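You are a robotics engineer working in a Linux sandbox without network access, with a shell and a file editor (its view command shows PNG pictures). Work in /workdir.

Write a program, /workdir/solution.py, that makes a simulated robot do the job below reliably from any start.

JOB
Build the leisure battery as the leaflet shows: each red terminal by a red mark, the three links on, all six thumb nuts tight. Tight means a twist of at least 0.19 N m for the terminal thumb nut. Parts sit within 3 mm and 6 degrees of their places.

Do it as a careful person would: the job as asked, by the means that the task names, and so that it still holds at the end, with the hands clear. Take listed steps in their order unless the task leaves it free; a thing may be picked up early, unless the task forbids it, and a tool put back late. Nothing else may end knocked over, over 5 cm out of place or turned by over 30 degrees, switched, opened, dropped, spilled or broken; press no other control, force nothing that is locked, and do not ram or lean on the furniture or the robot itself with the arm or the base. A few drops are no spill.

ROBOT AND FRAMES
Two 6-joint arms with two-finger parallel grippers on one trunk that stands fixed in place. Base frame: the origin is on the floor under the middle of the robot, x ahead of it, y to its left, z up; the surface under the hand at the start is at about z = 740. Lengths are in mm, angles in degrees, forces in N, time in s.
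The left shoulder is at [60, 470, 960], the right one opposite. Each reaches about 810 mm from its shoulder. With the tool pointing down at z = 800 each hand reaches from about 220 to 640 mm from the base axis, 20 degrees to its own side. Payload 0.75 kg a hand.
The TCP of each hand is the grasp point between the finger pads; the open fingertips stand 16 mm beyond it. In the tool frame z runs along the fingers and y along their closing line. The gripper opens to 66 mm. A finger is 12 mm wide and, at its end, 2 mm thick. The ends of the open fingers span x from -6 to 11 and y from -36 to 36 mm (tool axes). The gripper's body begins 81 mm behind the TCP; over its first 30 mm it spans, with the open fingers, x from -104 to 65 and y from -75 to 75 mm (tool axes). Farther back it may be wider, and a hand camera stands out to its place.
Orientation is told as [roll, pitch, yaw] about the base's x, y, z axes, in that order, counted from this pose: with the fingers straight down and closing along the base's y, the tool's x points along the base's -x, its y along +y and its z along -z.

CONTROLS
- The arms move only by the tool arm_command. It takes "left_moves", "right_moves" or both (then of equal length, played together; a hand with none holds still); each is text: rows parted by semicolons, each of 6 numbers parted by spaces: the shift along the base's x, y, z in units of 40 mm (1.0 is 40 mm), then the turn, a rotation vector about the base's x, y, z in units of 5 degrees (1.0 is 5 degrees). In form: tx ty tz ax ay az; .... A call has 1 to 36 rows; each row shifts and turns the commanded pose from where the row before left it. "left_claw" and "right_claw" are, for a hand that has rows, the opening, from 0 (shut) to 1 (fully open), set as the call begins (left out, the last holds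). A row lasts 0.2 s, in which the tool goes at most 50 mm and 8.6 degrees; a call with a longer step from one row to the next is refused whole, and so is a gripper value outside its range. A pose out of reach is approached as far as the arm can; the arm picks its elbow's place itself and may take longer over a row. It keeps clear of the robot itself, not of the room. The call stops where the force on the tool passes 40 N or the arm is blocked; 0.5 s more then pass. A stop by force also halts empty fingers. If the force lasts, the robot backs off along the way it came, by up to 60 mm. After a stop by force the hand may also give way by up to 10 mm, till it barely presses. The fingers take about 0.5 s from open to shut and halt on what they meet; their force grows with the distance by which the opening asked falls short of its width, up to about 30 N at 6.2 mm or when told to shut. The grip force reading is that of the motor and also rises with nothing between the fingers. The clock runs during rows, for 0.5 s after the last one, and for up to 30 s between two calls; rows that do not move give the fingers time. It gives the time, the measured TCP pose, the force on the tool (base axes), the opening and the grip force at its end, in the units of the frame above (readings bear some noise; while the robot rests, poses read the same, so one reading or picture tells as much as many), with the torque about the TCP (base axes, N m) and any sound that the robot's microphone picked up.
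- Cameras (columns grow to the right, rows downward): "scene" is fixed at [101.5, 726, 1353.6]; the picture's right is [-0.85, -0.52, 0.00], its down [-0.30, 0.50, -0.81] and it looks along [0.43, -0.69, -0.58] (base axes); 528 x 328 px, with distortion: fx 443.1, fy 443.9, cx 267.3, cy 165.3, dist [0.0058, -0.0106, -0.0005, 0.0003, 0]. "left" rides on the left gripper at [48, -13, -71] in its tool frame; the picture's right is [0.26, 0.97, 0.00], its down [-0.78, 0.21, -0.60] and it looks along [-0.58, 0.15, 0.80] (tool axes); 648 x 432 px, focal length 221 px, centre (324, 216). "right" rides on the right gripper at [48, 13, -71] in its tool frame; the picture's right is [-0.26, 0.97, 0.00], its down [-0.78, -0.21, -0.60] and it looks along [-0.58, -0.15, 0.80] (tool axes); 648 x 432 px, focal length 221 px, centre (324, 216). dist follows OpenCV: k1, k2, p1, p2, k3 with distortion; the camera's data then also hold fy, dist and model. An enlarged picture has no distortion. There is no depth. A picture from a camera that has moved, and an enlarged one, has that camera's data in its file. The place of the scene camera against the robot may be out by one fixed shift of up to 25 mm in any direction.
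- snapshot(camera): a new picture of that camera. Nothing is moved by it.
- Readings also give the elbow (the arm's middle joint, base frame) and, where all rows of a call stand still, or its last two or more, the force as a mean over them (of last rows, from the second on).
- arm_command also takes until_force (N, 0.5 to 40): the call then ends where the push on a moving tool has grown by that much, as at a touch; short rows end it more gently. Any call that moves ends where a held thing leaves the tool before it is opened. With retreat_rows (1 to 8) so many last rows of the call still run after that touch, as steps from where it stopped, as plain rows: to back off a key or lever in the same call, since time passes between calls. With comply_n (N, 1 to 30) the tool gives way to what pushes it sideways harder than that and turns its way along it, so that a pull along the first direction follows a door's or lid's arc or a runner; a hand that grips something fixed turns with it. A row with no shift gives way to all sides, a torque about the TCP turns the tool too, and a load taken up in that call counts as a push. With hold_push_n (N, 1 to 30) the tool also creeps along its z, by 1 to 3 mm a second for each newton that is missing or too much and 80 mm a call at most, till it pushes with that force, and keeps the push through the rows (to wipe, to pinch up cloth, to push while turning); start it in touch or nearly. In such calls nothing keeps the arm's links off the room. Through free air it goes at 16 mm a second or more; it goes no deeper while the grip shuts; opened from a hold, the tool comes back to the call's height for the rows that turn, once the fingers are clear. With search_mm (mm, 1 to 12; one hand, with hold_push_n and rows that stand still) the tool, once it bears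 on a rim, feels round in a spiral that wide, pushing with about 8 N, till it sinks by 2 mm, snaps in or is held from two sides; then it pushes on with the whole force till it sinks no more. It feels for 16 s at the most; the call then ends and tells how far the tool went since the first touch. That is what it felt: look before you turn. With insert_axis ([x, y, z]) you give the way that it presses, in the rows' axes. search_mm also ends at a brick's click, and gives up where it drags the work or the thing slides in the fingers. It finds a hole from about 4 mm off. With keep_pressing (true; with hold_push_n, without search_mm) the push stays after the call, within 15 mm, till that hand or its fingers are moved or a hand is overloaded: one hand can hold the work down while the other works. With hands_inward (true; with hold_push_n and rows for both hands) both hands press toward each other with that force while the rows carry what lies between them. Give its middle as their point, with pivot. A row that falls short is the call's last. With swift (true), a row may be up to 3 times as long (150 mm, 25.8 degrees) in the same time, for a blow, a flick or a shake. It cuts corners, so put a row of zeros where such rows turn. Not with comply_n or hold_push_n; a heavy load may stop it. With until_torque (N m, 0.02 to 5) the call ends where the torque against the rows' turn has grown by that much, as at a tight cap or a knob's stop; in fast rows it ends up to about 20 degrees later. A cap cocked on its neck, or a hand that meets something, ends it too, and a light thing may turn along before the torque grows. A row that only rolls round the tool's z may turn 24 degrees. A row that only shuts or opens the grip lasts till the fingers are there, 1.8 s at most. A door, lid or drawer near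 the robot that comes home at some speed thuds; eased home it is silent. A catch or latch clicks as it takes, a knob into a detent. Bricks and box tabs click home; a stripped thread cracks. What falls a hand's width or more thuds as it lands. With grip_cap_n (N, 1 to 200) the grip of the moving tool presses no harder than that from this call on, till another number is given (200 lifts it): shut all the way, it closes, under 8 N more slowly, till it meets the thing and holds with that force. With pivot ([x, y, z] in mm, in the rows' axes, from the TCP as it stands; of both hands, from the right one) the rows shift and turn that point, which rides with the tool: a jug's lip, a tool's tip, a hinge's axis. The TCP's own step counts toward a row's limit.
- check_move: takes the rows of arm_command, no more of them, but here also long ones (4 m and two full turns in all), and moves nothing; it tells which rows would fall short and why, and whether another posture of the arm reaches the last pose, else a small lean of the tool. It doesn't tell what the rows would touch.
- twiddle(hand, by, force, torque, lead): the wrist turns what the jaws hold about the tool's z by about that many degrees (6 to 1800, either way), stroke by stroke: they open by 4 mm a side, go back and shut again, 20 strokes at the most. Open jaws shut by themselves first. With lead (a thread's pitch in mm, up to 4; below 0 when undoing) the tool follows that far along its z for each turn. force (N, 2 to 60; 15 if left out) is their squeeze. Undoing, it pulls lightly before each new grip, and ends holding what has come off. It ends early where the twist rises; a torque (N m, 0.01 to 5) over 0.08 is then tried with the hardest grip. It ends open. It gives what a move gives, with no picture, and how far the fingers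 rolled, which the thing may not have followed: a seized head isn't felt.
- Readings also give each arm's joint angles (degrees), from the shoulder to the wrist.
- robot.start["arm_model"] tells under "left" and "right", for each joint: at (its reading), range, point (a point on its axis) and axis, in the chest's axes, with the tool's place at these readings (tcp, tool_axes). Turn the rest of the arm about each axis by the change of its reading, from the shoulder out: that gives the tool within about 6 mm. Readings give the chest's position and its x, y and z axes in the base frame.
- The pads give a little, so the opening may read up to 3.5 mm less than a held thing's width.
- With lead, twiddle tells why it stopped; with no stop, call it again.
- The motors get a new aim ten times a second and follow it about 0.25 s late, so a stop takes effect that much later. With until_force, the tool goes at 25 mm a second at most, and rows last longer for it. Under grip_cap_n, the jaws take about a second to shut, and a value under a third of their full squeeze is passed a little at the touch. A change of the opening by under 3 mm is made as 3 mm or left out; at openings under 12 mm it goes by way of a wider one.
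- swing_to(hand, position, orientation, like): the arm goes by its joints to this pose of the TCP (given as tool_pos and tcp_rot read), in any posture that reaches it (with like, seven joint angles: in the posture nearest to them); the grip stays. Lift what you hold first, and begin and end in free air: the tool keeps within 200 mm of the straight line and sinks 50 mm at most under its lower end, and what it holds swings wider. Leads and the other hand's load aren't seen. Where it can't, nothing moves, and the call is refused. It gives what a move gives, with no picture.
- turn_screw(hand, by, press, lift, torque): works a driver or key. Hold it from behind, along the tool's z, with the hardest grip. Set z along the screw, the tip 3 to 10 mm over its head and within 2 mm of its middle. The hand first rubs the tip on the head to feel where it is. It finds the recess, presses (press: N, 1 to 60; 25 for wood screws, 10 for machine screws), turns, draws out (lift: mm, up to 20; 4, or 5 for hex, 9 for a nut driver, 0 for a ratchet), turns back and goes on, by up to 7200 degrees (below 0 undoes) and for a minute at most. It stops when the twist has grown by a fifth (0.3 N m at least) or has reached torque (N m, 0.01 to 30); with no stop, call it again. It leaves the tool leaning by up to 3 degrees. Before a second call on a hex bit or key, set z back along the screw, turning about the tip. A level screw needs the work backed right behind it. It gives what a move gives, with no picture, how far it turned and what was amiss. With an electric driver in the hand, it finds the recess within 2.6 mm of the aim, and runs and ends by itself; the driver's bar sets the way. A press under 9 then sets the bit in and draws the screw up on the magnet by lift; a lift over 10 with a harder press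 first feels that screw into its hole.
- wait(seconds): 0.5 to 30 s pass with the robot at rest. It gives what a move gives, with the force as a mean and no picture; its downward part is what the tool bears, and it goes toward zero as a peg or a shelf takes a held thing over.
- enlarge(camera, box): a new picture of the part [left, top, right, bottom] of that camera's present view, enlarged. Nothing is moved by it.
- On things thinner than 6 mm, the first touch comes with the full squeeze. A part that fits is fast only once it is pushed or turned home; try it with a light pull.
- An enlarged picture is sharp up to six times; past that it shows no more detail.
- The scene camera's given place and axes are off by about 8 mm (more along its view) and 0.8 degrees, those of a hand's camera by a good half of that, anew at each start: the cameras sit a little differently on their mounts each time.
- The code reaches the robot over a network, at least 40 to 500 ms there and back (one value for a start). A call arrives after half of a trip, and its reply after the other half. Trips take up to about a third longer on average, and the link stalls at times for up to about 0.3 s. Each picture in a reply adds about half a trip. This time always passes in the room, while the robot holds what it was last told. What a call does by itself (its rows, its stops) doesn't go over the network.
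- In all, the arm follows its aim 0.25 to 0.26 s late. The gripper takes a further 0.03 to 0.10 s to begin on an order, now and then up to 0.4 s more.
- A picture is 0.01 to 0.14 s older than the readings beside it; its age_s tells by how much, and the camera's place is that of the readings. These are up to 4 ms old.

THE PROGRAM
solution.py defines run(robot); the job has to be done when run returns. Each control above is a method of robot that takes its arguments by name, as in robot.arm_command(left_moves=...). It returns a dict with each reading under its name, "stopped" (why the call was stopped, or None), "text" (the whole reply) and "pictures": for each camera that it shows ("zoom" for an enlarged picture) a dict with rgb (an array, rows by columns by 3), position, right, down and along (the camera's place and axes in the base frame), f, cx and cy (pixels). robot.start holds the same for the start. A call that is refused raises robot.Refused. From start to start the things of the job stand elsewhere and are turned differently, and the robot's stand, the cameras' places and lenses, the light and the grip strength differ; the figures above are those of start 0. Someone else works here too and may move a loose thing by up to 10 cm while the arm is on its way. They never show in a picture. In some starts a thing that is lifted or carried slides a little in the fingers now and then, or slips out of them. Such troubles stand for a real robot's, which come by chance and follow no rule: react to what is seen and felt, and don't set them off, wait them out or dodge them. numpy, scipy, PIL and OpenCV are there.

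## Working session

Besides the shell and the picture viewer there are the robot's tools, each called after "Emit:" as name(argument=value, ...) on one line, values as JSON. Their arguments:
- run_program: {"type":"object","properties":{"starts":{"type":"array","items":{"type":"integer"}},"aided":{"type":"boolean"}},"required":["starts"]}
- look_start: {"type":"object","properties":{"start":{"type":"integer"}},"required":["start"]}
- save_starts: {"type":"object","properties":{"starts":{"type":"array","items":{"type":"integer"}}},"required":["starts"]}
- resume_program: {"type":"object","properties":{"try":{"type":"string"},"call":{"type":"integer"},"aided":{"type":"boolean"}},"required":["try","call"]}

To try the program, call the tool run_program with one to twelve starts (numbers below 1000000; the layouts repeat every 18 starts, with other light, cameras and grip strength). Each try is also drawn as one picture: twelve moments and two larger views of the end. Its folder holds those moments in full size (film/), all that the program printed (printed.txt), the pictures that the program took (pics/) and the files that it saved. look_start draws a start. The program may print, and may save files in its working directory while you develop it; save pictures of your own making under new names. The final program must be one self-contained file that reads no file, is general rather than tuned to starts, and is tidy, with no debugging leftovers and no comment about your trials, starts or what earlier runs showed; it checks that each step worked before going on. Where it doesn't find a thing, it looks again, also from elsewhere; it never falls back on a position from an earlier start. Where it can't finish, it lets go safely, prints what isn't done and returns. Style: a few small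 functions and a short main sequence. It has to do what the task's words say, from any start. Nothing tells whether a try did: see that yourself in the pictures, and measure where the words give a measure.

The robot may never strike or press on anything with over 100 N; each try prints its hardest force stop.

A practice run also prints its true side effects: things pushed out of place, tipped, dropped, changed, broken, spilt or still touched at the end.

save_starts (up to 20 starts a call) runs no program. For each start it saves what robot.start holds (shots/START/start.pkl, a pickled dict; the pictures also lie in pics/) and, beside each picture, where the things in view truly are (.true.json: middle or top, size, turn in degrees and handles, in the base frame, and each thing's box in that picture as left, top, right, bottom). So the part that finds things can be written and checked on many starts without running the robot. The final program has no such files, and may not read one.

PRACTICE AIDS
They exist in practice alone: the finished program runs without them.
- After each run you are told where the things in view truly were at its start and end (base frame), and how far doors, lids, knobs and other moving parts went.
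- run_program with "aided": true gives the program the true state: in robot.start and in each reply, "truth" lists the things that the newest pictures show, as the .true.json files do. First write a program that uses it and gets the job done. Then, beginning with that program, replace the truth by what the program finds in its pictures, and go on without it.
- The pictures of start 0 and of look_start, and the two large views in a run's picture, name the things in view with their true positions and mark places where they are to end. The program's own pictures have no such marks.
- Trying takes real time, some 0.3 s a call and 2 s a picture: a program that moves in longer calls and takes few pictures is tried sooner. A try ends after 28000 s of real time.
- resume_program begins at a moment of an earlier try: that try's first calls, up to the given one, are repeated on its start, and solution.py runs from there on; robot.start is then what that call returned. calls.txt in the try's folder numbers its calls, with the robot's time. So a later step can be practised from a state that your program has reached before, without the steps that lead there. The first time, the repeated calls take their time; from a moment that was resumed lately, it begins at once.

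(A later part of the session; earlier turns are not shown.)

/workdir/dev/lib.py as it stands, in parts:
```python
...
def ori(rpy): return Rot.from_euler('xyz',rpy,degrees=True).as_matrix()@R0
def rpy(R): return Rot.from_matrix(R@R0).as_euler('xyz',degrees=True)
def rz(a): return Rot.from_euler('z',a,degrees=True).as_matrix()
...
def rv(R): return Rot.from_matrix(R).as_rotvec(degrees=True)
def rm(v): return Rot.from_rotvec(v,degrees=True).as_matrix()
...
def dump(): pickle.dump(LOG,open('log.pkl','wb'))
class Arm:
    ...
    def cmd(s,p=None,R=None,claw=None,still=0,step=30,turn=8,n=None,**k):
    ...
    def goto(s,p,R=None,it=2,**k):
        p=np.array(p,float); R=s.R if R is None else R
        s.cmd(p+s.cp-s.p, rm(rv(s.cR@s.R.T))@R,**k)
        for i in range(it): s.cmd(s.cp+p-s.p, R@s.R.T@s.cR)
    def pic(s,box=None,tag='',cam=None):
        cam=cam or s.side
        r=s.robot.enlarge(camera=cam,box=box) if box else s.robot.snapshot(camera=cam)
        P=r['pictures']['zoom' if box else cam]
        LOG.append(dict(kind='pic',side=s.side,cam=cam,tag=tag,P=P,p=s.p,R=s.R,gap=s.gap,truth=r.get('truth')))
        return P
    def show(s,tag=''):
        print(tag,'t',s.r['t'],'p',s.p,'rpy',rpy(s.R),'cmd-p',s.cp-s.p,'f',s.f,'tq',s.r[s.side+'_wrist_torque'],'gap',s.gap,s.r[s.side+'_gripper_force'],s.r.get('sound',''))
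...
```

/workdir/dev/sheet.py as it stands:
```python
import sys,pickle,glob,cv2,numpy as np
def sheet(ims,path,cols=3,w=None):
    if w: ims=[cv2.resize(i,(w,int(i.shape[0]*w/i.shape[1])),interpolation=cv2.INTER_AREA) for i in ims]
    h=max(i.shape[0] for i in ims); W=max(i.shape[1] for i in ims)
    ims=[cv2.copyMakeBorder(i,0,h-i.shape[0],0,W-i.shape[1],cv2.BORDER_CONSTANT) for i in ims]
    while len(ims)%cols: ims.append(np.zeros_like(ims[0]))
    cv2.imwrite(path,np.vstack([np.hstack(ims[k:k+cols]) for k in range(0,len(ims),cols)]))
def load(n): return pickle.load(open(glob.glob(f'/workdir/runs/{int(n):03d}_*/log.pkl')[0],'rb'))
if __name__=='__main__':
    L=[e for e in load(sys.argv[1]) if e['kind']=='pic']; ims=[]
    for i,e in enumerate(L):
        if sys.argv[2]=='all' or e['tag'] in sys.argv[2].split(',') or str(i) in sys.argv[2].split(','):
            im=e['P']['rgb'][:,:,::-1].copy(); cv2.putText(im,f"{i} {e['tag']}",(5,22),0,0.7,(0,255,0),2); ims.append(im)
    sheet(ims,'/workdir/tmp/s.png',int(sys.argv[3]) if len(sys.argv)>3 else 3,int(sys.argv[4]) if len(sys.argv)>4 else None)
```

View /workdir/tmp/s1.png

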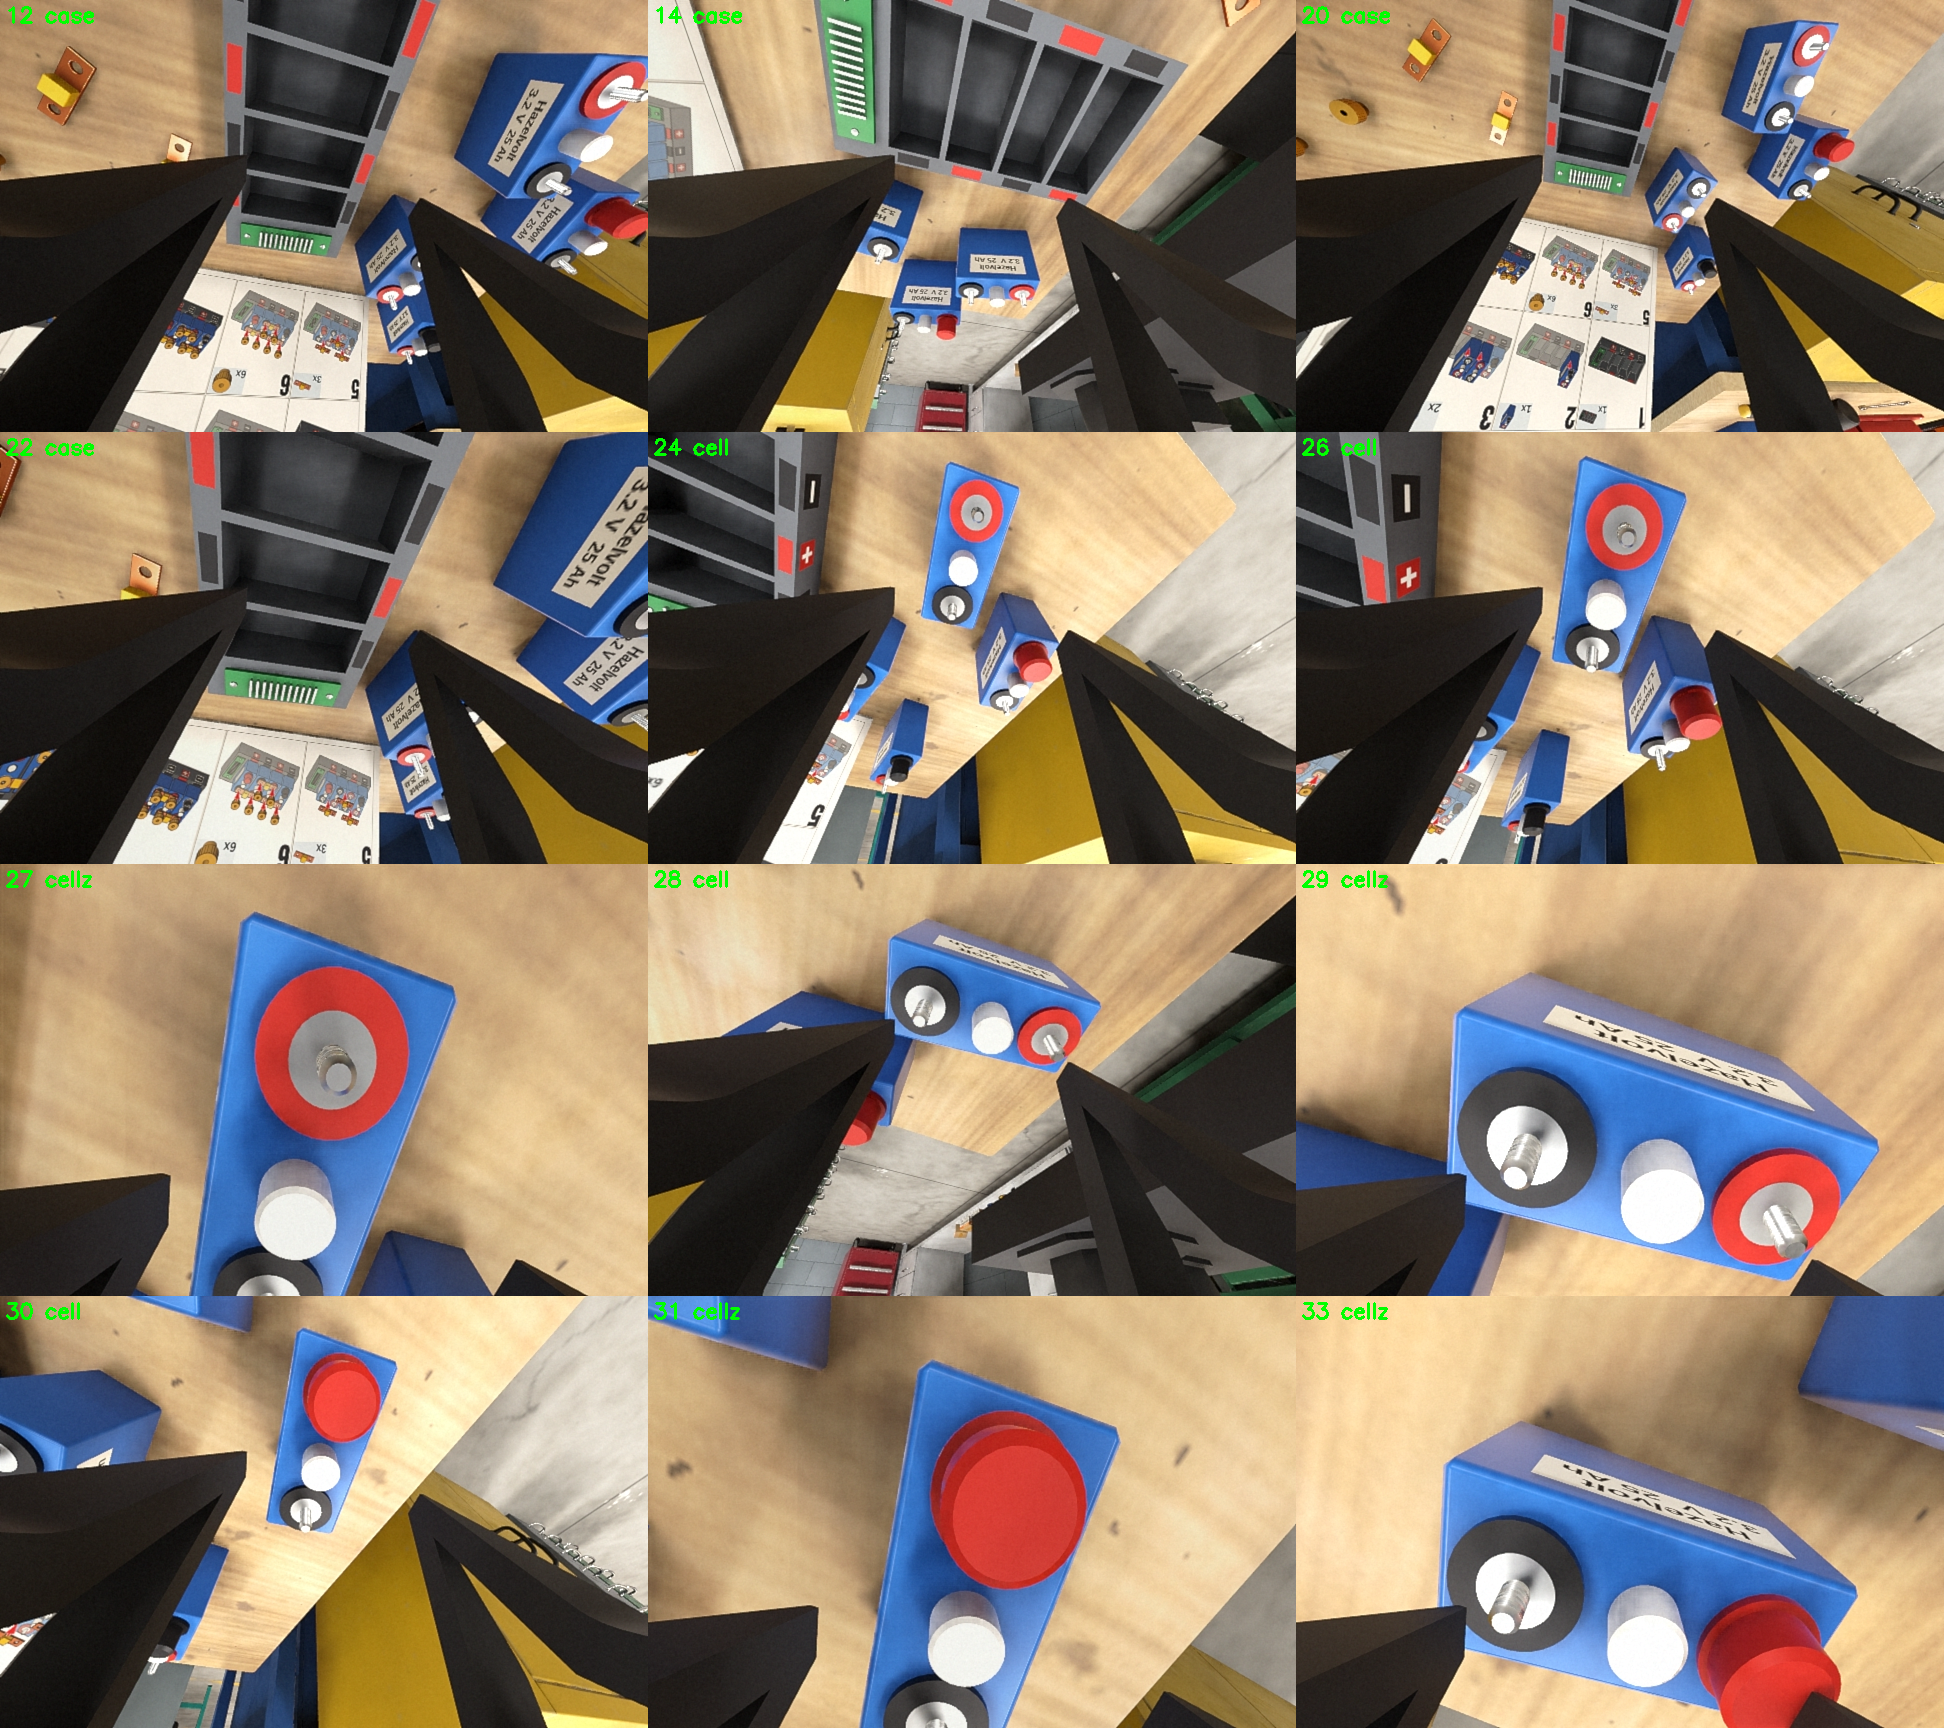

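View /workdir/tmp/s.png

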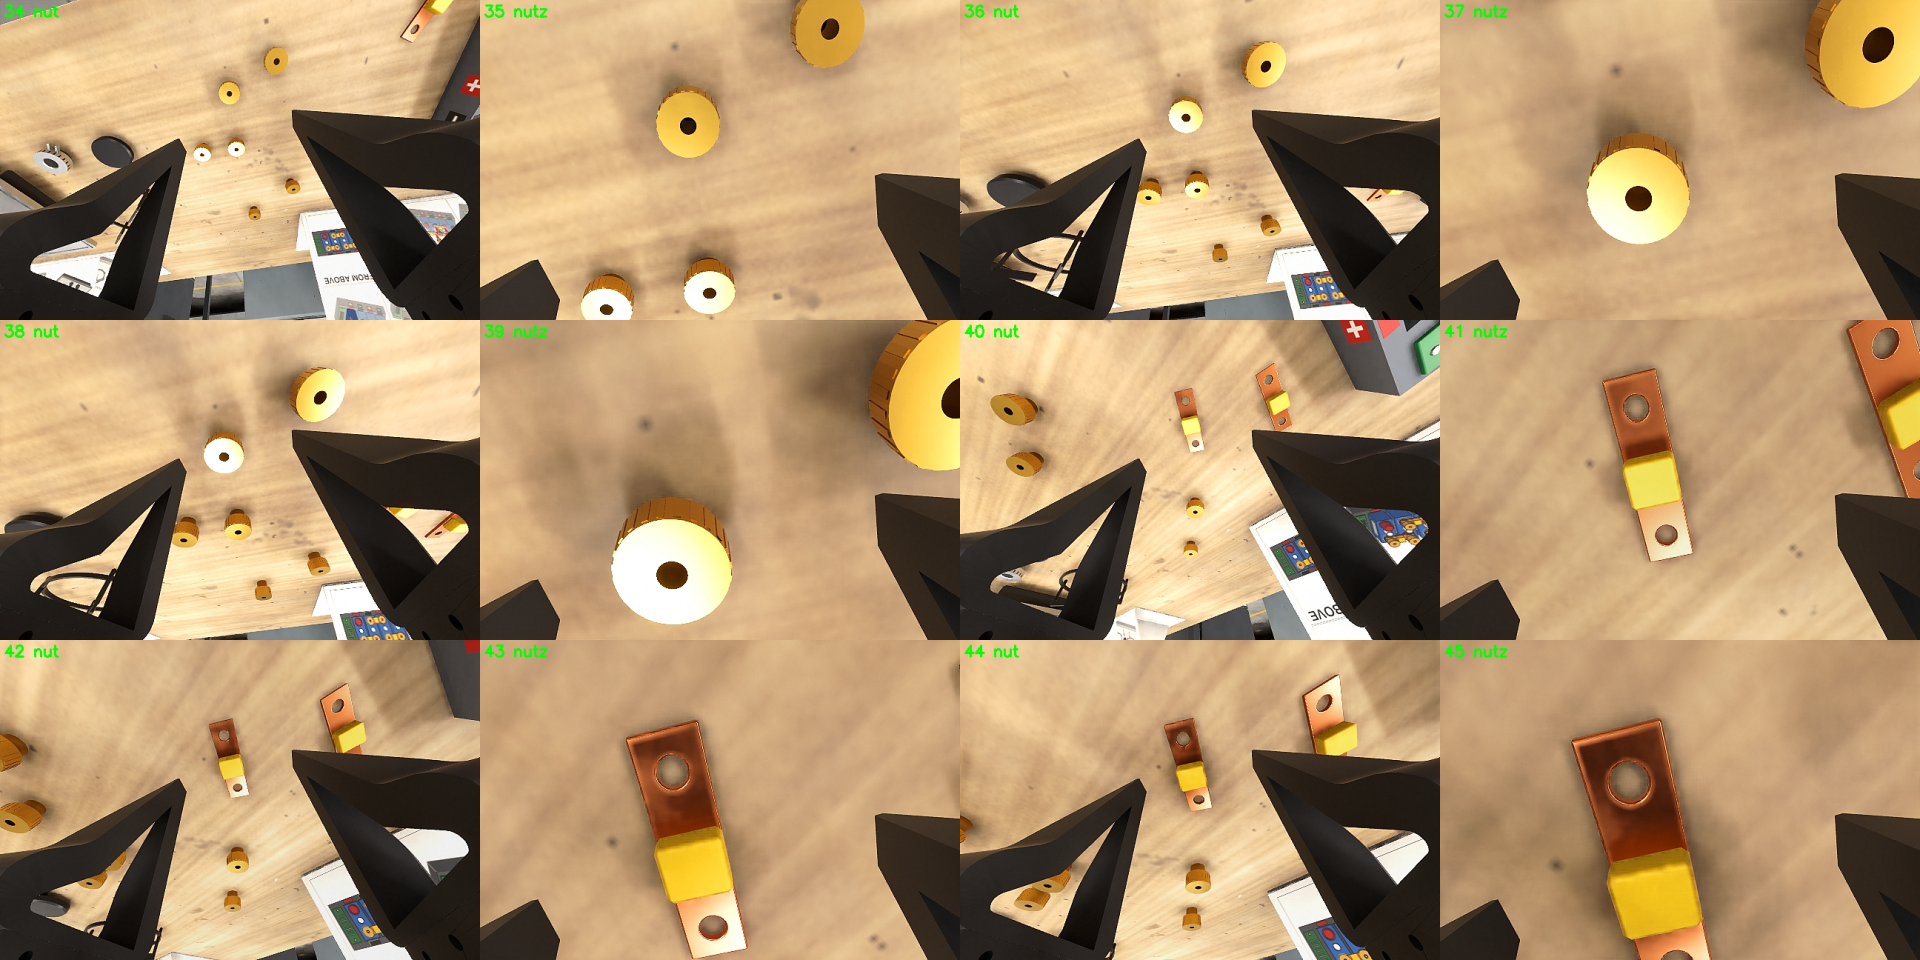

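```bash
cd /workdir; python3 - <<'EOF'
import cv2,numpy as np
im=cv2.imread('runs/002_start0/pics/006_zoom.png')
s=1.5
src=np.float32([[65,189],[214,39],[711,199],[589,373]])/s
dst=np.float32([[114,59],[114,-59],[-114,-59],[-114,59]])
k=6
D=np.float32([[(x+125)*k,(65-y)*k] for x,y in dst])
H=cv2.getPerspectiveTransform(src,D)
o=cv2.warpPerspective(im,H,(250*k,130*k),flags=cv2.INTER_CUBIC)
for x in range(-120,121,10):
    cv2.line(o,((x+125)*k,0),((x+125)*k,12),(0,255,255),1); cv2.putText(o,str(x),((x+125)*k-12,25),0,0.4,(0,255,255),1)
for y in range(-60,61,10):
    cv2.line(o,(0,(65-y)*k),(12,(65-y)*k),(0,255,255),1); cv2.putText(o,str(y),(14,(65-y)*k+4),0,0.4,(0,255,255),1)
cv2.imwrite('tmp/s.png',o)
EOF
```

```text
(no output)
```

View /workdir/tmp/s.png

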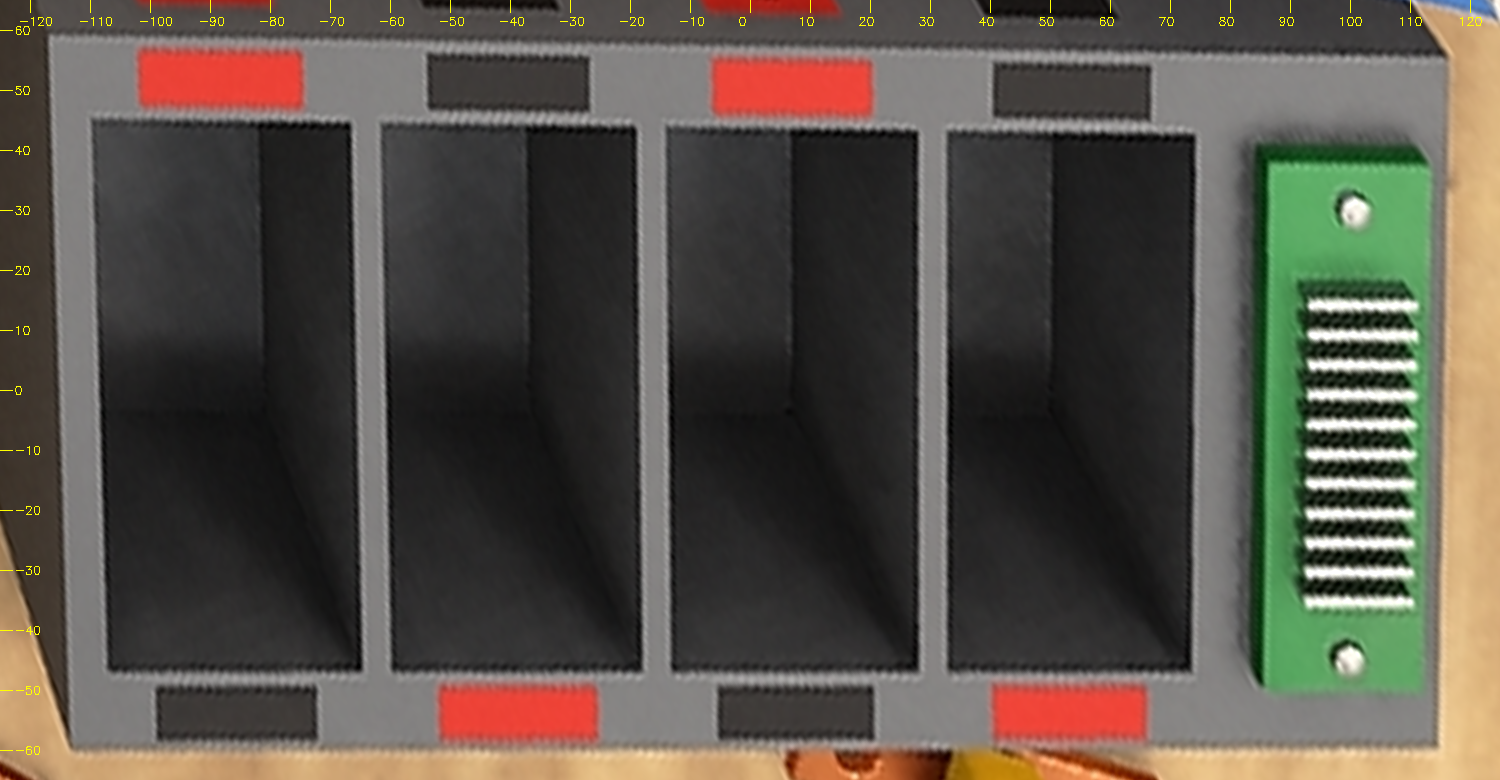

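```bash
cd /workdir; cat > dev/fit0.py <<'EOF'
import sys; sys.path.insert(0,'/workdir/dev')
from lib import *
from sheet import *
from scipy.optimize import least_squares
from scipy.ndimage import map_coordinates
def camT(P):
    R=np.array([P['right'],P['down'],P['along']]).T; u,_,v=np.linalg.svd(R); T=np.eye(4); T[:3,:3]=u@v; T[:3,3]=P['position']; return T
def pose(p,R): T=np.eye(4); T[:3,:3]=R; T[:3,3]=p; return T
def tr(T,X): return X@T[:3,:3].T+T[:3,3]
def proj(P,X): return X[:,:2]/X[:,2:]*P['f']+[P['cx'],P['cy']]-0.5
def chans(rgb):
    x=cv2.GaussianBlur(rgb.astype(np.float32),(0,0),0.7)/255; R,G,B=x[...,0],x[...,1],x[...,2]
    return {'lum':(R+G+B)/3,'dark':-(R+G+B)/3,'red':R-(G+B)/2,'blue':B-R,'green':G-(R+B)/2,'yellow':(R+G)/2-B,'nblue':R-B,'nred':(G+B)/2-R,'nB':-B}
def rect(x0,x1,y0,y1,z,ch,n=(8,8),m=0.12):
    out=[]
    for (a,b,nn,k) in (((x0,y0),(x1,y0),(0,1),n[0]),((x0,y1),(x1,y1),(0,-1),n[0]),((x0,y0),(x0,y1),(1,0),n[1]),((x1,y0),(x1,y1),(-1,0),n[1])):
        for t in np.linspace(m,1-m,k):
            p=np.array(a)*(1-t)+np.array(b)*t; d=np.array(b)-np.array(a); d=d/np.linalg.norm(d)
            out.append(([*p,z],[*d,0],[*nn,0],ch))
    return out
def circ(x,y,z,r,ch,n=32):
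    return [([x+r*np.cos(a),y+r*np.sin(a),z],[-np.sin(a),np.cos(a),0],[-np.cos(a),-np.sin(a),0],ch) for a in np.arange(n)*2*np.pi/n]
def pack(E): return np.array([e[0] for e in E]),np.array([e[1] for e in E]),np.array([e[2] for e in E]),[e[3] for e in E]
def search(P,C,T,M,rng,thr=0.02):
    X,D,N,ch=M; Xc=tr(T,X); u=proj(P,Xc); t=proj(P,tr(T,X+D*0.1))-u; n=np.c_[-t[:,1],t[:,0]]; n/=np.linalg.norm(n,axis=1)[:,None]
    s=np.sign(((proj(P,tr(T,X+N*0.1))-u)*n).sum(1)); n*=s[:,None]
    k=np.arange(-rng-1,rng+1.01,0.5); S=u[:,None]+n[:,None]*k[None,:,None]
    V=np.zeros(S.shape[:2])
    for c in set(ch):
        i=np.array([x==c for x in ch]); V[i]=map_coordinates(C[c],[S[i,:,1],S[i,:,0]],order=1,mode='nearest')
    G=V[:,2:]-V[:,:-2]; kk=k[1:-1]; j=np.argmax((G*np.exp(-0.5*(kk/rng)**2))[:,1:-1],1)+1; r=np.arange(len(j))
    a,b,c=G[r,j-1],G[r,j],G[r,j+1]; off=kk[j]+0.5*np.clip(0.5*(a-c)/np.minimum(a-2*b+c,-1e-9),-1,1)
    h,w=C['lum'].shape; ok=(b>thr)&(u[:,0]>3)&(u[:,0]<w-4)&(u[:,1]>3)&(u[:,1]<h-4)&(Xc[:,2]>10)
    return u+n*off[:,None],n,ok
def upd(T,x): return T@pose(x[:3],rm(x[3:6]))
def fit(P,C,T,M,rngs):
    for rng in rngs:
        q,n,ok=search(P,C,T,M,rng)
        f=lambda x:((proj(P,tr(upd(T,x),M[0]))-q)*n).sum(1)[ok]
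        r=least_squares(f,np.zeros(6),loss='cauchy',f_scale=max(0.4,rng/5)); T=upd(T,r.x)
    return T,np.mean(abs(r.fun)<0.7),ok.sum()
def draw(P,T,M,k=2):
    im=cv2.resize(P['rgb'][:,:,::-1],None,fx=k,fy=k,interpolation=cv2.INTER_CUBIC)
    for u in proj(P,tr(T,M[0])):
        if abs(u).max()<5000: cv2.circle(im,tuple(np.round((u+0.5)*k-0.5).astype(int).tolist()),1,(0,255,0),-1)
    return im
def bundle(views,model,par,rounds=(3,2,2)):
    keys=list(par); v=np.array([par[k] for k in keys],float); Ts=[x[2] for x in views]
    for rng in rounds:
        M=model(dict(zip(keys,v))); obs=[search(P,C,T,M,rng*max(1,P['f']/450)) for (P,C,_),T in zip(views,Ts)]
        def f(x):
            X=model(dict(zip(keys,x[:len(v)])))[0]
            return np.concatenate([((proj(P,tr(upd(T,x[len(v)+6*i:len(v)+6*i+6]),X))-q)*n).sum(1)[ok] for i,((P,_,_),T,(q,n,ok)) in enumerate(zip(views,Ts,obs))])
        r=least_squares(f,np.r_[v,np.zeros(6*len(views))],loss='cauchy',f_scale=0.4,max_nfev=30)
        Ts=[upd(T,r.x[len(v)+6*i:len(v)+6*i+6]) for i,T in enumerate(Ts)]; v=r.x[:len(v)]
    print({k:round(float(x),2) for k,x in zip(keys,v)},'med res',np.median(abs(r.fun)))
    return dict(zip(keys,v)),Ts
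CASE=dict(x0=-85.5,bw=41.5,bl=91.5,mw=26,m0=47.5,m1=56.5,W=118,xa=-114,xb=114,g0=85,g1=110,gy=43,gz=4,pitch=46)
def case_model(p):
    p={**CASE,**p}; E=[]
    for i in range(4):
        x=p['x0']+p['pitch']*i
        E+=rect(x-p['bw']/2,x+p['bw']/2,-p['bl']/2,p['bl']/2,0,'dark',(6,12))
        for s in (1,-1):
            y=sorted((s*p['m0'],s*p['m1'])); E+=rect(x-p['mw']/2,x+p['mw']/2,*y,0,'red' if (s>0)==(i%2==0) else 'dark',(5,2),0.2)
    E+=rect(p['xa'],p['xb'],-p['W']/2,p['W']/2,0,'blue',(24,12),0.04)
    E+=rect(p['g0'],p['g1'],-p['gy'],p['gy'],p['gz'],'green',(4,10))
    return pack(E)
if __name__=='__main__':
    L=[e for e in load(5) if e['kind']=='pic']; W=pose([424,105,780],rz(2)); M=case_model({}); ims=[]; views=[]
    for i,e in enumerate(L):
        if e['tag'] not in('case','casez','fing'): continue
        P=e['P']; C=chans(P['rgb']); T0=np.linalg.inv(camT(P))@W; k=P['f']/221
        if e['tag']=='casez': T0=T
        best=None
        for dx in ((0,) if k>1.5 else (0,-12,12)):
          for dy in ((0,) if k>1.5 else (0,-12,12)):
            r=fit(P,C,T0@pose([dx,dy,0],np.eye(3)),M,[4,2,2] if k>1.5 else [14,10,6,3,2])
            if best is None or r[1]*r[2]>best[1]*best[2]: best=r
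        T=best[0]; Ct=W@np.linalg.inv(T); D=Ct@np.linalg.inv(camT(P))
        print(i,e['tag'],np.round(best[1:],2),'p',e['p'],rpy(e['R']),'tcp err',tr(D,e['p'][None])[0]-e['p'],'rot err',rv(D[:3,:3]))
        if e['tag']!='fing': ims.append(draw(P,T,M,1)); views.append((P,C,T))
    sheet(ims[::2][:6],'/workdir/tmp/s.png',3)
    par={k:v for k,v in CASE.items() if k not in('pitch','xa')}
    bundle(views,case_model,par)
EOF
python3 dev/fit0.py
```

```text
0 fing [  0.88 243.  ] p [441.9 105.7 959.5] [0.  0.1 0. ] tcp err [  9.52   5.6  -21.03] rot err [2.65 1.   1.49]
2 fing [  0.88 239.  ] p [441.6 105.5 959.5] [-0.1  0.2 -0. ] tcp err [  9.46   6.63 -20.92] rot err [2.28 1.02 1.43]
4 fing [  0.88 235.  ] p [441.9 105.6 959.4] [0.  0.1 0. ] tcp err [  8.45   7.69 -20.99] rot err [1.97 0.64 1.41]
6 fing [  0.86 235.  ] p [442.6 105.  959.5] [-0.2  0.   0. ] tcp err [  9.07   5.77 -20.83] rot err [2.53 0.79 1.43]
8 fing [  0.9 236. ] p [442.2 104.9 959.4] [-0.2  0.1  0. ] tcp err [  9.78   5.88 -20.83] rot err [2.54 1.01 1.46]
10 case [  0.77 191.  ] p [471.6 103.8 900. ] [-0.2 -0.1 -0.3] tcp err [  9.     6.05 -20.5 ] rot err [2.27 1.2  1.33]
11 casez [  0.67 183.  ] p [471.6 103.8 900. ] [-0.2 -0.1 -0.3] tcp err [  8.42   5.52 -19.78] rot err [2.42 0.88 1.29]
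12 case [  0.84 282.  ] p [400.6 105.3 899. ] [0.1 0.  0. ] tcp err [  9.34   6.05 -20.56] rot err [2.89 0.48 1.1 ]
13 casez [  0.7 215. ] p [400.6 105.3 899. ] [0.1 0.  0. ] tcp err [  9.81   6.4  -20.26] rot err [2.74 0.81 1.03]
14 case [  0.77 308.  ] p [427.  104.6 903. ] [-0.6  0.1 90.4] tcp err [  6.47  13.22 -19.39] rot err [2.72 0.8  1.11]
15 casez [  0.71 275.  ] p [427.  104.6 903. ] [-0.6  0.1 90.4] tcp err [  6.35  13.03 -19.47] rot err [2.8  0.69 1.17]
16 case [  0.83 280.  ] p [425.  106.3 899. ] [  0.4  -0.8 130.4] tcp err [  2.75  13.17 -19.49] rot err [3.06 0.99 1.07]
17 casez [  0.72 244.  ] p [425.  106.3 899. ] [  0.4  -0.8 130.4] tcp err [  2.45  13.25 -19.2 ] rot err [3.03 0.78 1.12]
18 case [  0.85 280.  ] p [425.6 107.6 899. ] [  0.6  -0.9 130.8] tcp err [  2.37  13.26 -19.43] rot err [3.07 0.96 1.08]
19 casez [  0.71 244.  ] p [425.6 107.6 899. ] [  0.6  -0.9 130.8] tcp err [  2.16  13.32 -19.16] rot err [3.04 0.81 1.13]
20 case [  0.88 294.  ] p [425.5 103.6 992.2] [ 1.1  0.5 -0.2] tcp err [ 10.16   6.59 -20.88] rot err [2.5  0.89 1.56]
21 casez [  0.72 297.  ] p [425.5 103.6 992.2] [ 1.1  0.5 -0.2] tcp err [  8.56   5.37 -20.38] rot err [2.81 0.45 1.6 ]
22 case [  0.72 221.  ] p [422.4 108.1 856.1] [ 0.3  0.1 -0.1] tcp err [  8.64   6.35 -19.72] rot err [2.46 0.6  0.9 ]
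23 casez [  0.68 150.  ] p [422.4 108.1 856.1] [ 0.3  0.1 -0.1] tcp err [  8.92   6.09 -19.65] rot err [2.72 0.87 1.  ]
{'x0': -87.04, 'bw': 41.2, 'bl': 91.18, 'mw': 26.03, 'm0': 48.01, 'm1': 57.03, 'W': 118.07, 'xb': 113.87, 'g0': 81.04, 'g1': 108.95, 'gy': 44.93, 'gz': 2.96} med res 0.10371615032552424
```

View /workdir/tmp/s.png

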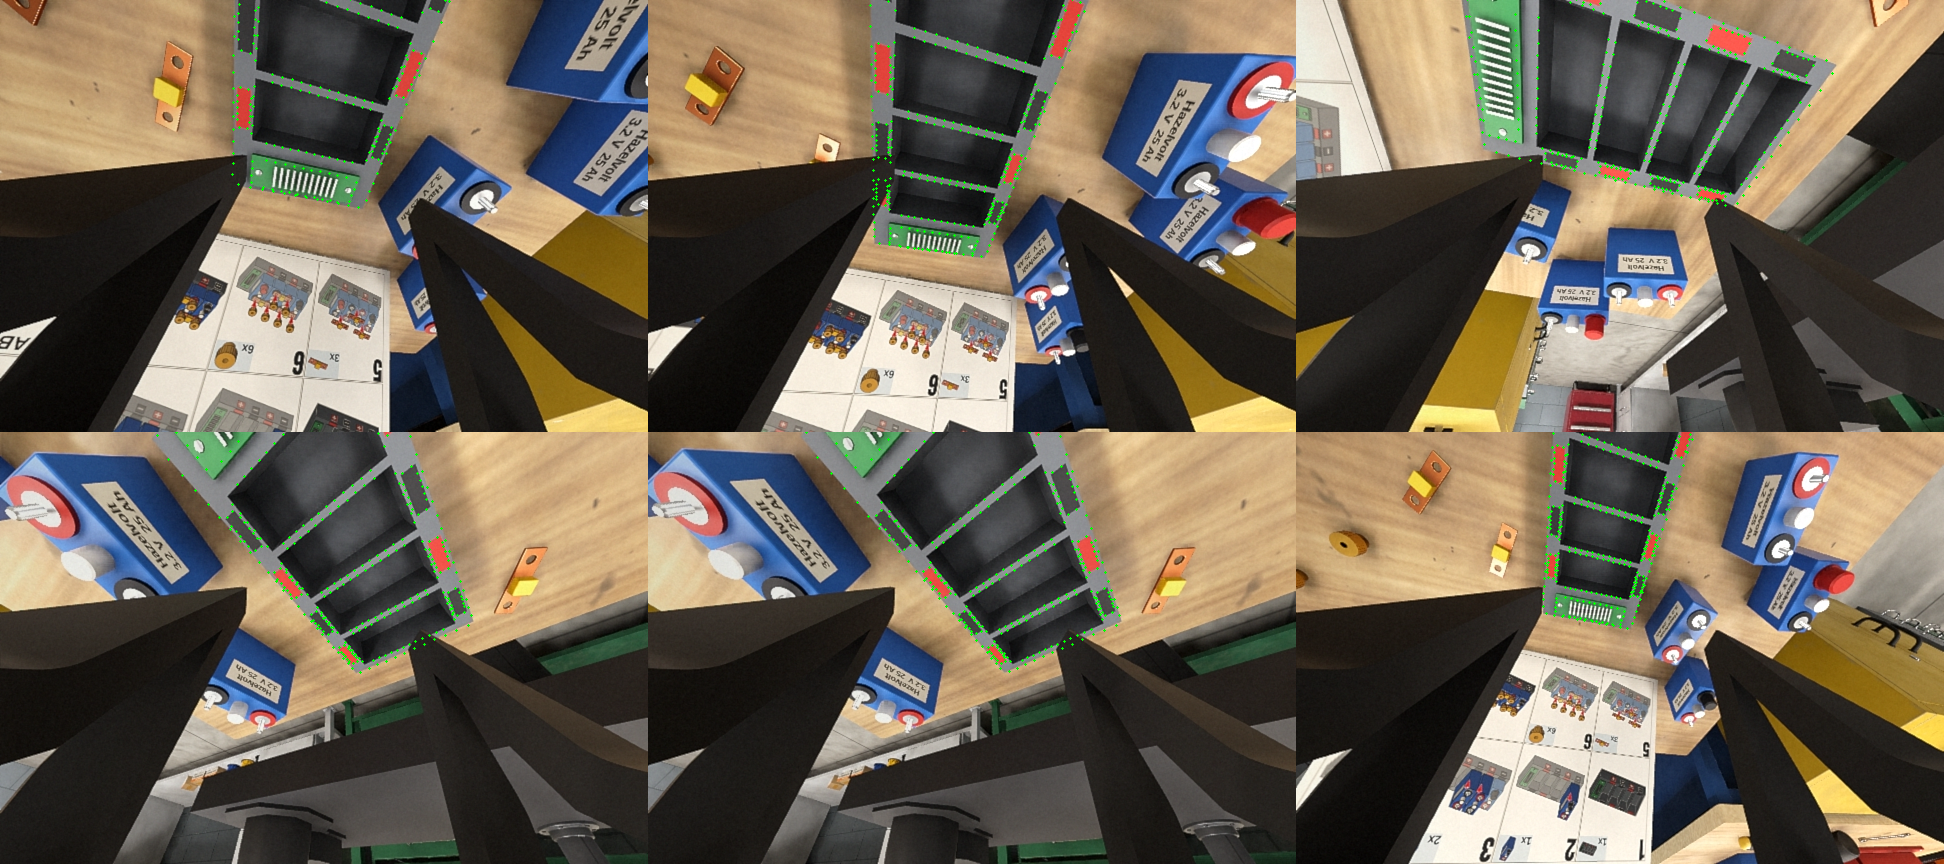

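```bash
cd /workdir; cat > dev/fit1.py <<'EOF'
from fit0 import *
CELL=dict(w=40,l=90,zb=-1.0,ty=27,rr=15,rz=3,wr=8.5,pr=7.5,pz=18,sr=2.2,sz=18)
def arc(x,y,z,r,ch,n,eye,far):
    E=circ(x,y,z,r,ch,n)
    if far is None: return E
    d=np.array([x,y])-eye[:2]; d=d/np.linalg.norm(d)
    return E
def cell_model(p):
    p={**CELL,**p}
    E=rect(-p['w']/2,p['w']/2,-p['l']/2,p['l']/2,p['zb'],'blue',(6,16),0.1)
    E+=circ(0,p['ty'],p['rz'],p['rr'],'red',32)+circ(0,p['ty'],p['rz'],p['wr'],'nred',24)
    E+=circ(0,-p['ty'],p['rz'],p['rr'],'nB',32)+circ(0,-p['ty'],p['rz'],p['wr'],'lum',24)
    E+=circ(0,0,p['pz'],p['pr'],'lum',24)
    return pack(E)
if __name__=='__main__':
    L=[e for e in load(5) if e['kind']=='pic']; M=cell_model({}); ims=[]; views=[]
    W=pose([361,268,820],rz(104))
    for i in range(24,30):
        e=L[i]; P=e['P']; C=chans(P['rgb']); T0=np.linalg.inv(camT(P))@W; k=P['f']/221
        if k>1.5: T0=T
        best=None
        for dx in ((0,) if k>1.5 else (0,-8,8)):
          for dy in ((0,) if k>1.5 else (0,-8,8)):
            r=fit(P,C,T0@pose([dx,dy,0 if k>1.5 else 10],np.eye(3)),M,[4,2,2] if k>1.5 else [14,10,6,3,2])
            if best is None or r[1]*r[2]>best[1]*best[2]: best=r
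        T=best[0]; Ct=W@np.linalg.inv(T); D=Ct@np.linalg.inv(camT(P))
        print(i,e['tag'],np.round(best[1:],2),'p',e['p'],rpy(e['R']),'tcp err',tr(D,e['p'][None])[0]-e['p'],'rot err',rv(D[:3,:3]))
        views.append((P,C,T))
    par={k:v for k,v in CELL.items() if k not in('l','sr','sz','rz')}
    p,Ts=bundle(views,cell_model,par,(3,3,2,2))
    M=cell_model(p)
    sheet([draw(views[i][0],Ts[i],M,2)[:800,250:1250] for i in (3,5)],'/workdir/tmp/s.png',2)
    pickle.dump((views,Ts),open('/workdir/tmp/cellviews.pkl','wb'))
EOF
cd dev; python3 fit1.py
```

```text
24 cell [  0.53 180.  ] p [360.5 269.  903.1] [-0.4 -0.2 13.9] tcp err [  9.98   6.07 -13.45] rot err [2.49 3.84 1.3 ]
25 cellz [  0.42 165.  ] p [360.5 269.  903.1] [-0.4 -0.2 13.9] tcp err [  9.72   5.66 -13.64] rot err [2.89 3.64 1.28]
26 cell [  0.49 171.  ] p [358.9 270.4 856.9] [ 0.1  0.4 14.1] tcp err [  7.59   6.29 -13.04] rot err [1.86 3.99 1.24]
27 cellz [  0.41 123.  ] p [358.9 270.4 856.9] [ 0.1  0.4 14.1] tcp err [  7.27   6.18 -12.71] rot err [2.27 3.25 1.23]
28 cell [  0.47 163.  ] p [359.7 269.3 857.6] [  0.5  -0.2 104.3] tcp err [  1.3   11.37 -13.66] rot err [5.78 1.09 0.92]
29 cellz [  0.47 129.  ] p [359.7 269.3 857.6] [  0.5  -0.2 104.3] tcp err [  1.94  11.83 -13.51] rot err [4.71 1.97 1.2 ]
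{'w': 39.71, 'zb': -2.34, 'ty': 28.1, 'rr': 14.04, 'wr': 8.1, 'pr': 8.12, 'pz': 14.28} med res 0.18289535490669495
```

View /workdir/tmp/s.png

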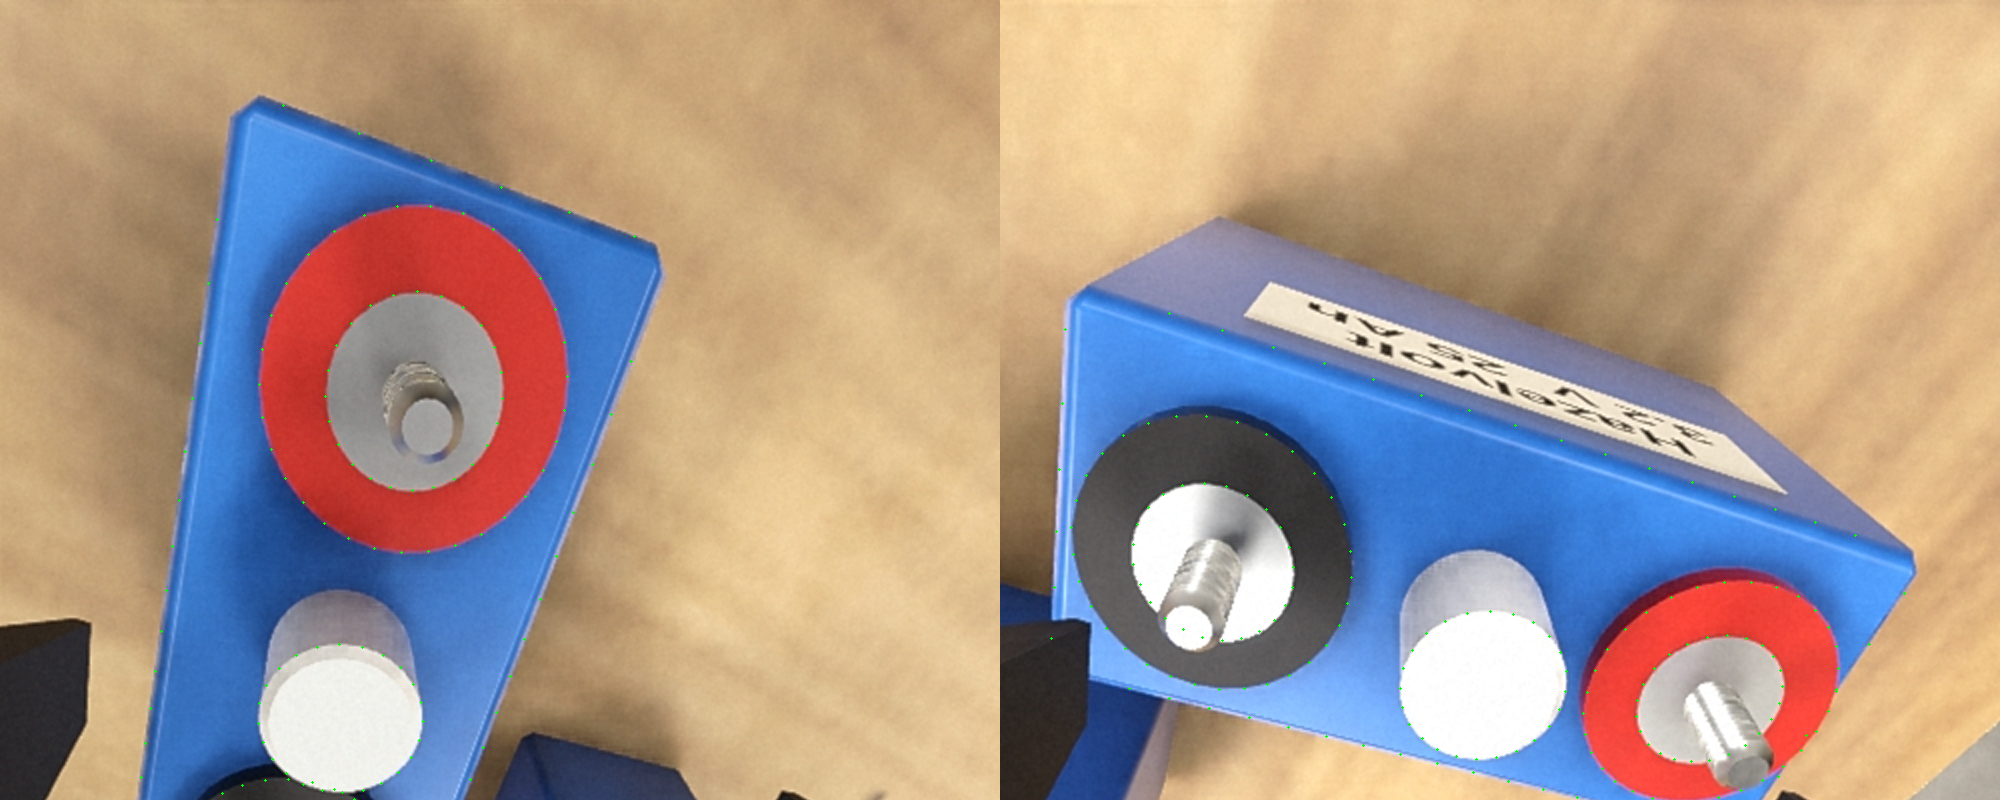

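```bash
cd /workdir; cat > solution.py <<'EOF'
import sys; sys.path.insert(0,'/workdir/dev')
from lib import *
def run(robot):
    L=Arm(robot,'left'); Rr=Arm(robot,'right')
    Rr.goto([400,-200,850],ori([0,0,30]),it=0)
    for c in (1,0.75,0.5,0.25):
        Rr.cmd(claw=c,still=4); Rr.show(); Rr.pic(tag='fing'); Rr.pic([200,130,440,290],tag='fingz')
    Rr.cmd(claw=1,still=4)
    Rr.goto([330,-180,960],ori([0,0,0]),it=0)
    L.goto([300,30,960],ori([0,0,-90]),it=0)
    L.goto([300,30,960],ori([0,0,-90]),it=0); L.show(); L.pic(tag='other')
    Rr.goto([330,-180,960],ori([0,0,90]),it=0); L.pic(tag='other'); L.pic([162,100,486,316],tag='other')
    for c in (1,0.3):
        Rr.cmd(claw=c,still=4)
        Rr.pic([290,0,430,110],tag='scene',cam='scene')
    Rr.pic(tag='scene',cam='scene')
    dump()
EOF
```

```text
(no output)
```

Emit:
run_program(starts=[0])

```text
start 0: the program ran to its end; ended at 23 s after 26 calls; force stops 0; side effects: none; picture: runs/006_start0/film.png
truly, at the start (base frame, mm): cell case middle [424.0, 105.0, 764.0], turned 2.0 degrees; minus end cell middle [633.0, 313.0, 791.0], turned -92.0 degrees; link cell middle [510.0, 229.0, 789.0], turned -100.0 degrees; link cell middle [361.0, 268.0, 789.0], turned 104.0 degrees; plus end cell middle [425.0, 356.0, 791.0], turned 103.0 degrees; copper cell link middle [296.0, -15.0, 746.0], turned 151.0 degrees; copper cell link middle [490.0, -12.0, 746.0], turned 165.0 degrees; copper cell link middle [441.0, -88.0, 746.0], turned -35.0 degrees; terminal thumb nut middle [332.0, -243.0, 751.0], turned 55.0 degrees; terminal thumb nut middle [311.0, -185.0, 751.0], turned -89.0 degrees; terminal thumb nut middle [408.0, -305.0, 751.0], turned -25.0 degrees; terminal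 thumb nut middle [522.0, -170.0, 751.0], turned -161.0 degrees; terminal thumb nut middle [586.0, -253.0, 751.0], turned 169.0 degrees; terminal thumb nut middle [411.0, -253.0, 751.0], turned 124.0 degrees; large burner lid middle [380.0, -440.0, 747.0], turned -90.0 degrees; pan support middle [515.0, -490.0, 764.0], turned -95.0 degrees
truly, at the end (base frame, mm): cell case middle [424.0, 105.0, 764.0], turned 2.0 degrees; minus end cell middle [633.0, 313.0, 791.0], turned -92.0 degrees; link cell middle [510.0, 229.0, 789.0], turned -100.0 degrees; link cell middle [361.0, 268.0, 789.0], turned 104.0 degrees; plus end cell middle [425.0, 356.0, 791.0], turned 103.0 degrees; copper cell link middle [296.0, -15.0, 746.0], turned 151.0 degrees; copper cell link middle [490.0, -12.0, 746.0], turned 165.0 degrees; copper cell link middle [441.0, -88.0, 746.0], turned -35.0 degrees; terminal thumb nut middle [332.0, -243.0, 751.0], turned 55.0 degrees; terminal thumb nut middle [311.0, -185.0, 751.0], turned -89.0 degrees; terminal thumb nut middle [408.0, -305.0, 751.0], turned -25.0 degrees; terminal thumb nut middle [522.0, -170.0, 751.0], turned -161.0 degrees; terminal thumb nut middle [586.0, -253.0, 751.0], turned 169.0 degrees; terminal thumb nut middle [411.0, -253.0, 751.0], turned 124.0 degrees; large burner lid middle [380.0, -440.0, 747.0], turned -90.0 degrees; pan support middle [515.0, -490.0, 764.0], turned -95.0 degrees
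 t 3.3 p [ 399.5 -200.3  854.4] rpy [ 0.5 -0.4 30.2] cmd-p [ 0.5  0.3 -4.4] f [0.7 0.  2.5] tq [-0.09, 0.04, -0.05] gap 66.0 0.0 
 t 5.2 p [ 399.1 -200.5  853.4] rpy [ 0.5 -0.3 30.2] cmd-p [ 0.9  0.5 -3.4] f [0.7 0.3 1.9] tq [-0.06, 0.1, -0.05] gap 50.0 0.0 
 t 7.1 p [ 398.9 -200.7  853.1] rpy [ 0.5 -0.3 30.2] cmd-p [ 1.1  0.7 -3.1] f [-0.7 -0.4  0.8] tq [0.0, -0.01, -0.03] gap 33.0 0.0 
 t 9.0 p [ 399.  -200.7  853. ] rpy [ 0.5 -0.3 30.2] cmd-p [ 1.   0.7 -3. ] f [-1.  -0.7  1.1] tq [0.0, 0.01, -0.02] gap 16.0 0.1 
 t 16.4 p [299.9  30.8 960.4] rpy [ -0.2   0.2 -90.1] cmd-p [ 0.9 -4.7 -1.2] f [-1.8  5.   0.4] tq [0.07, 0.13, 0.0] gap 66.0 0.1
```

```bash
cd /workdir; python3 dev/sheet.py 6 0,1,5,8,9,10,11,12,13 3
```

```text
(no output)
```

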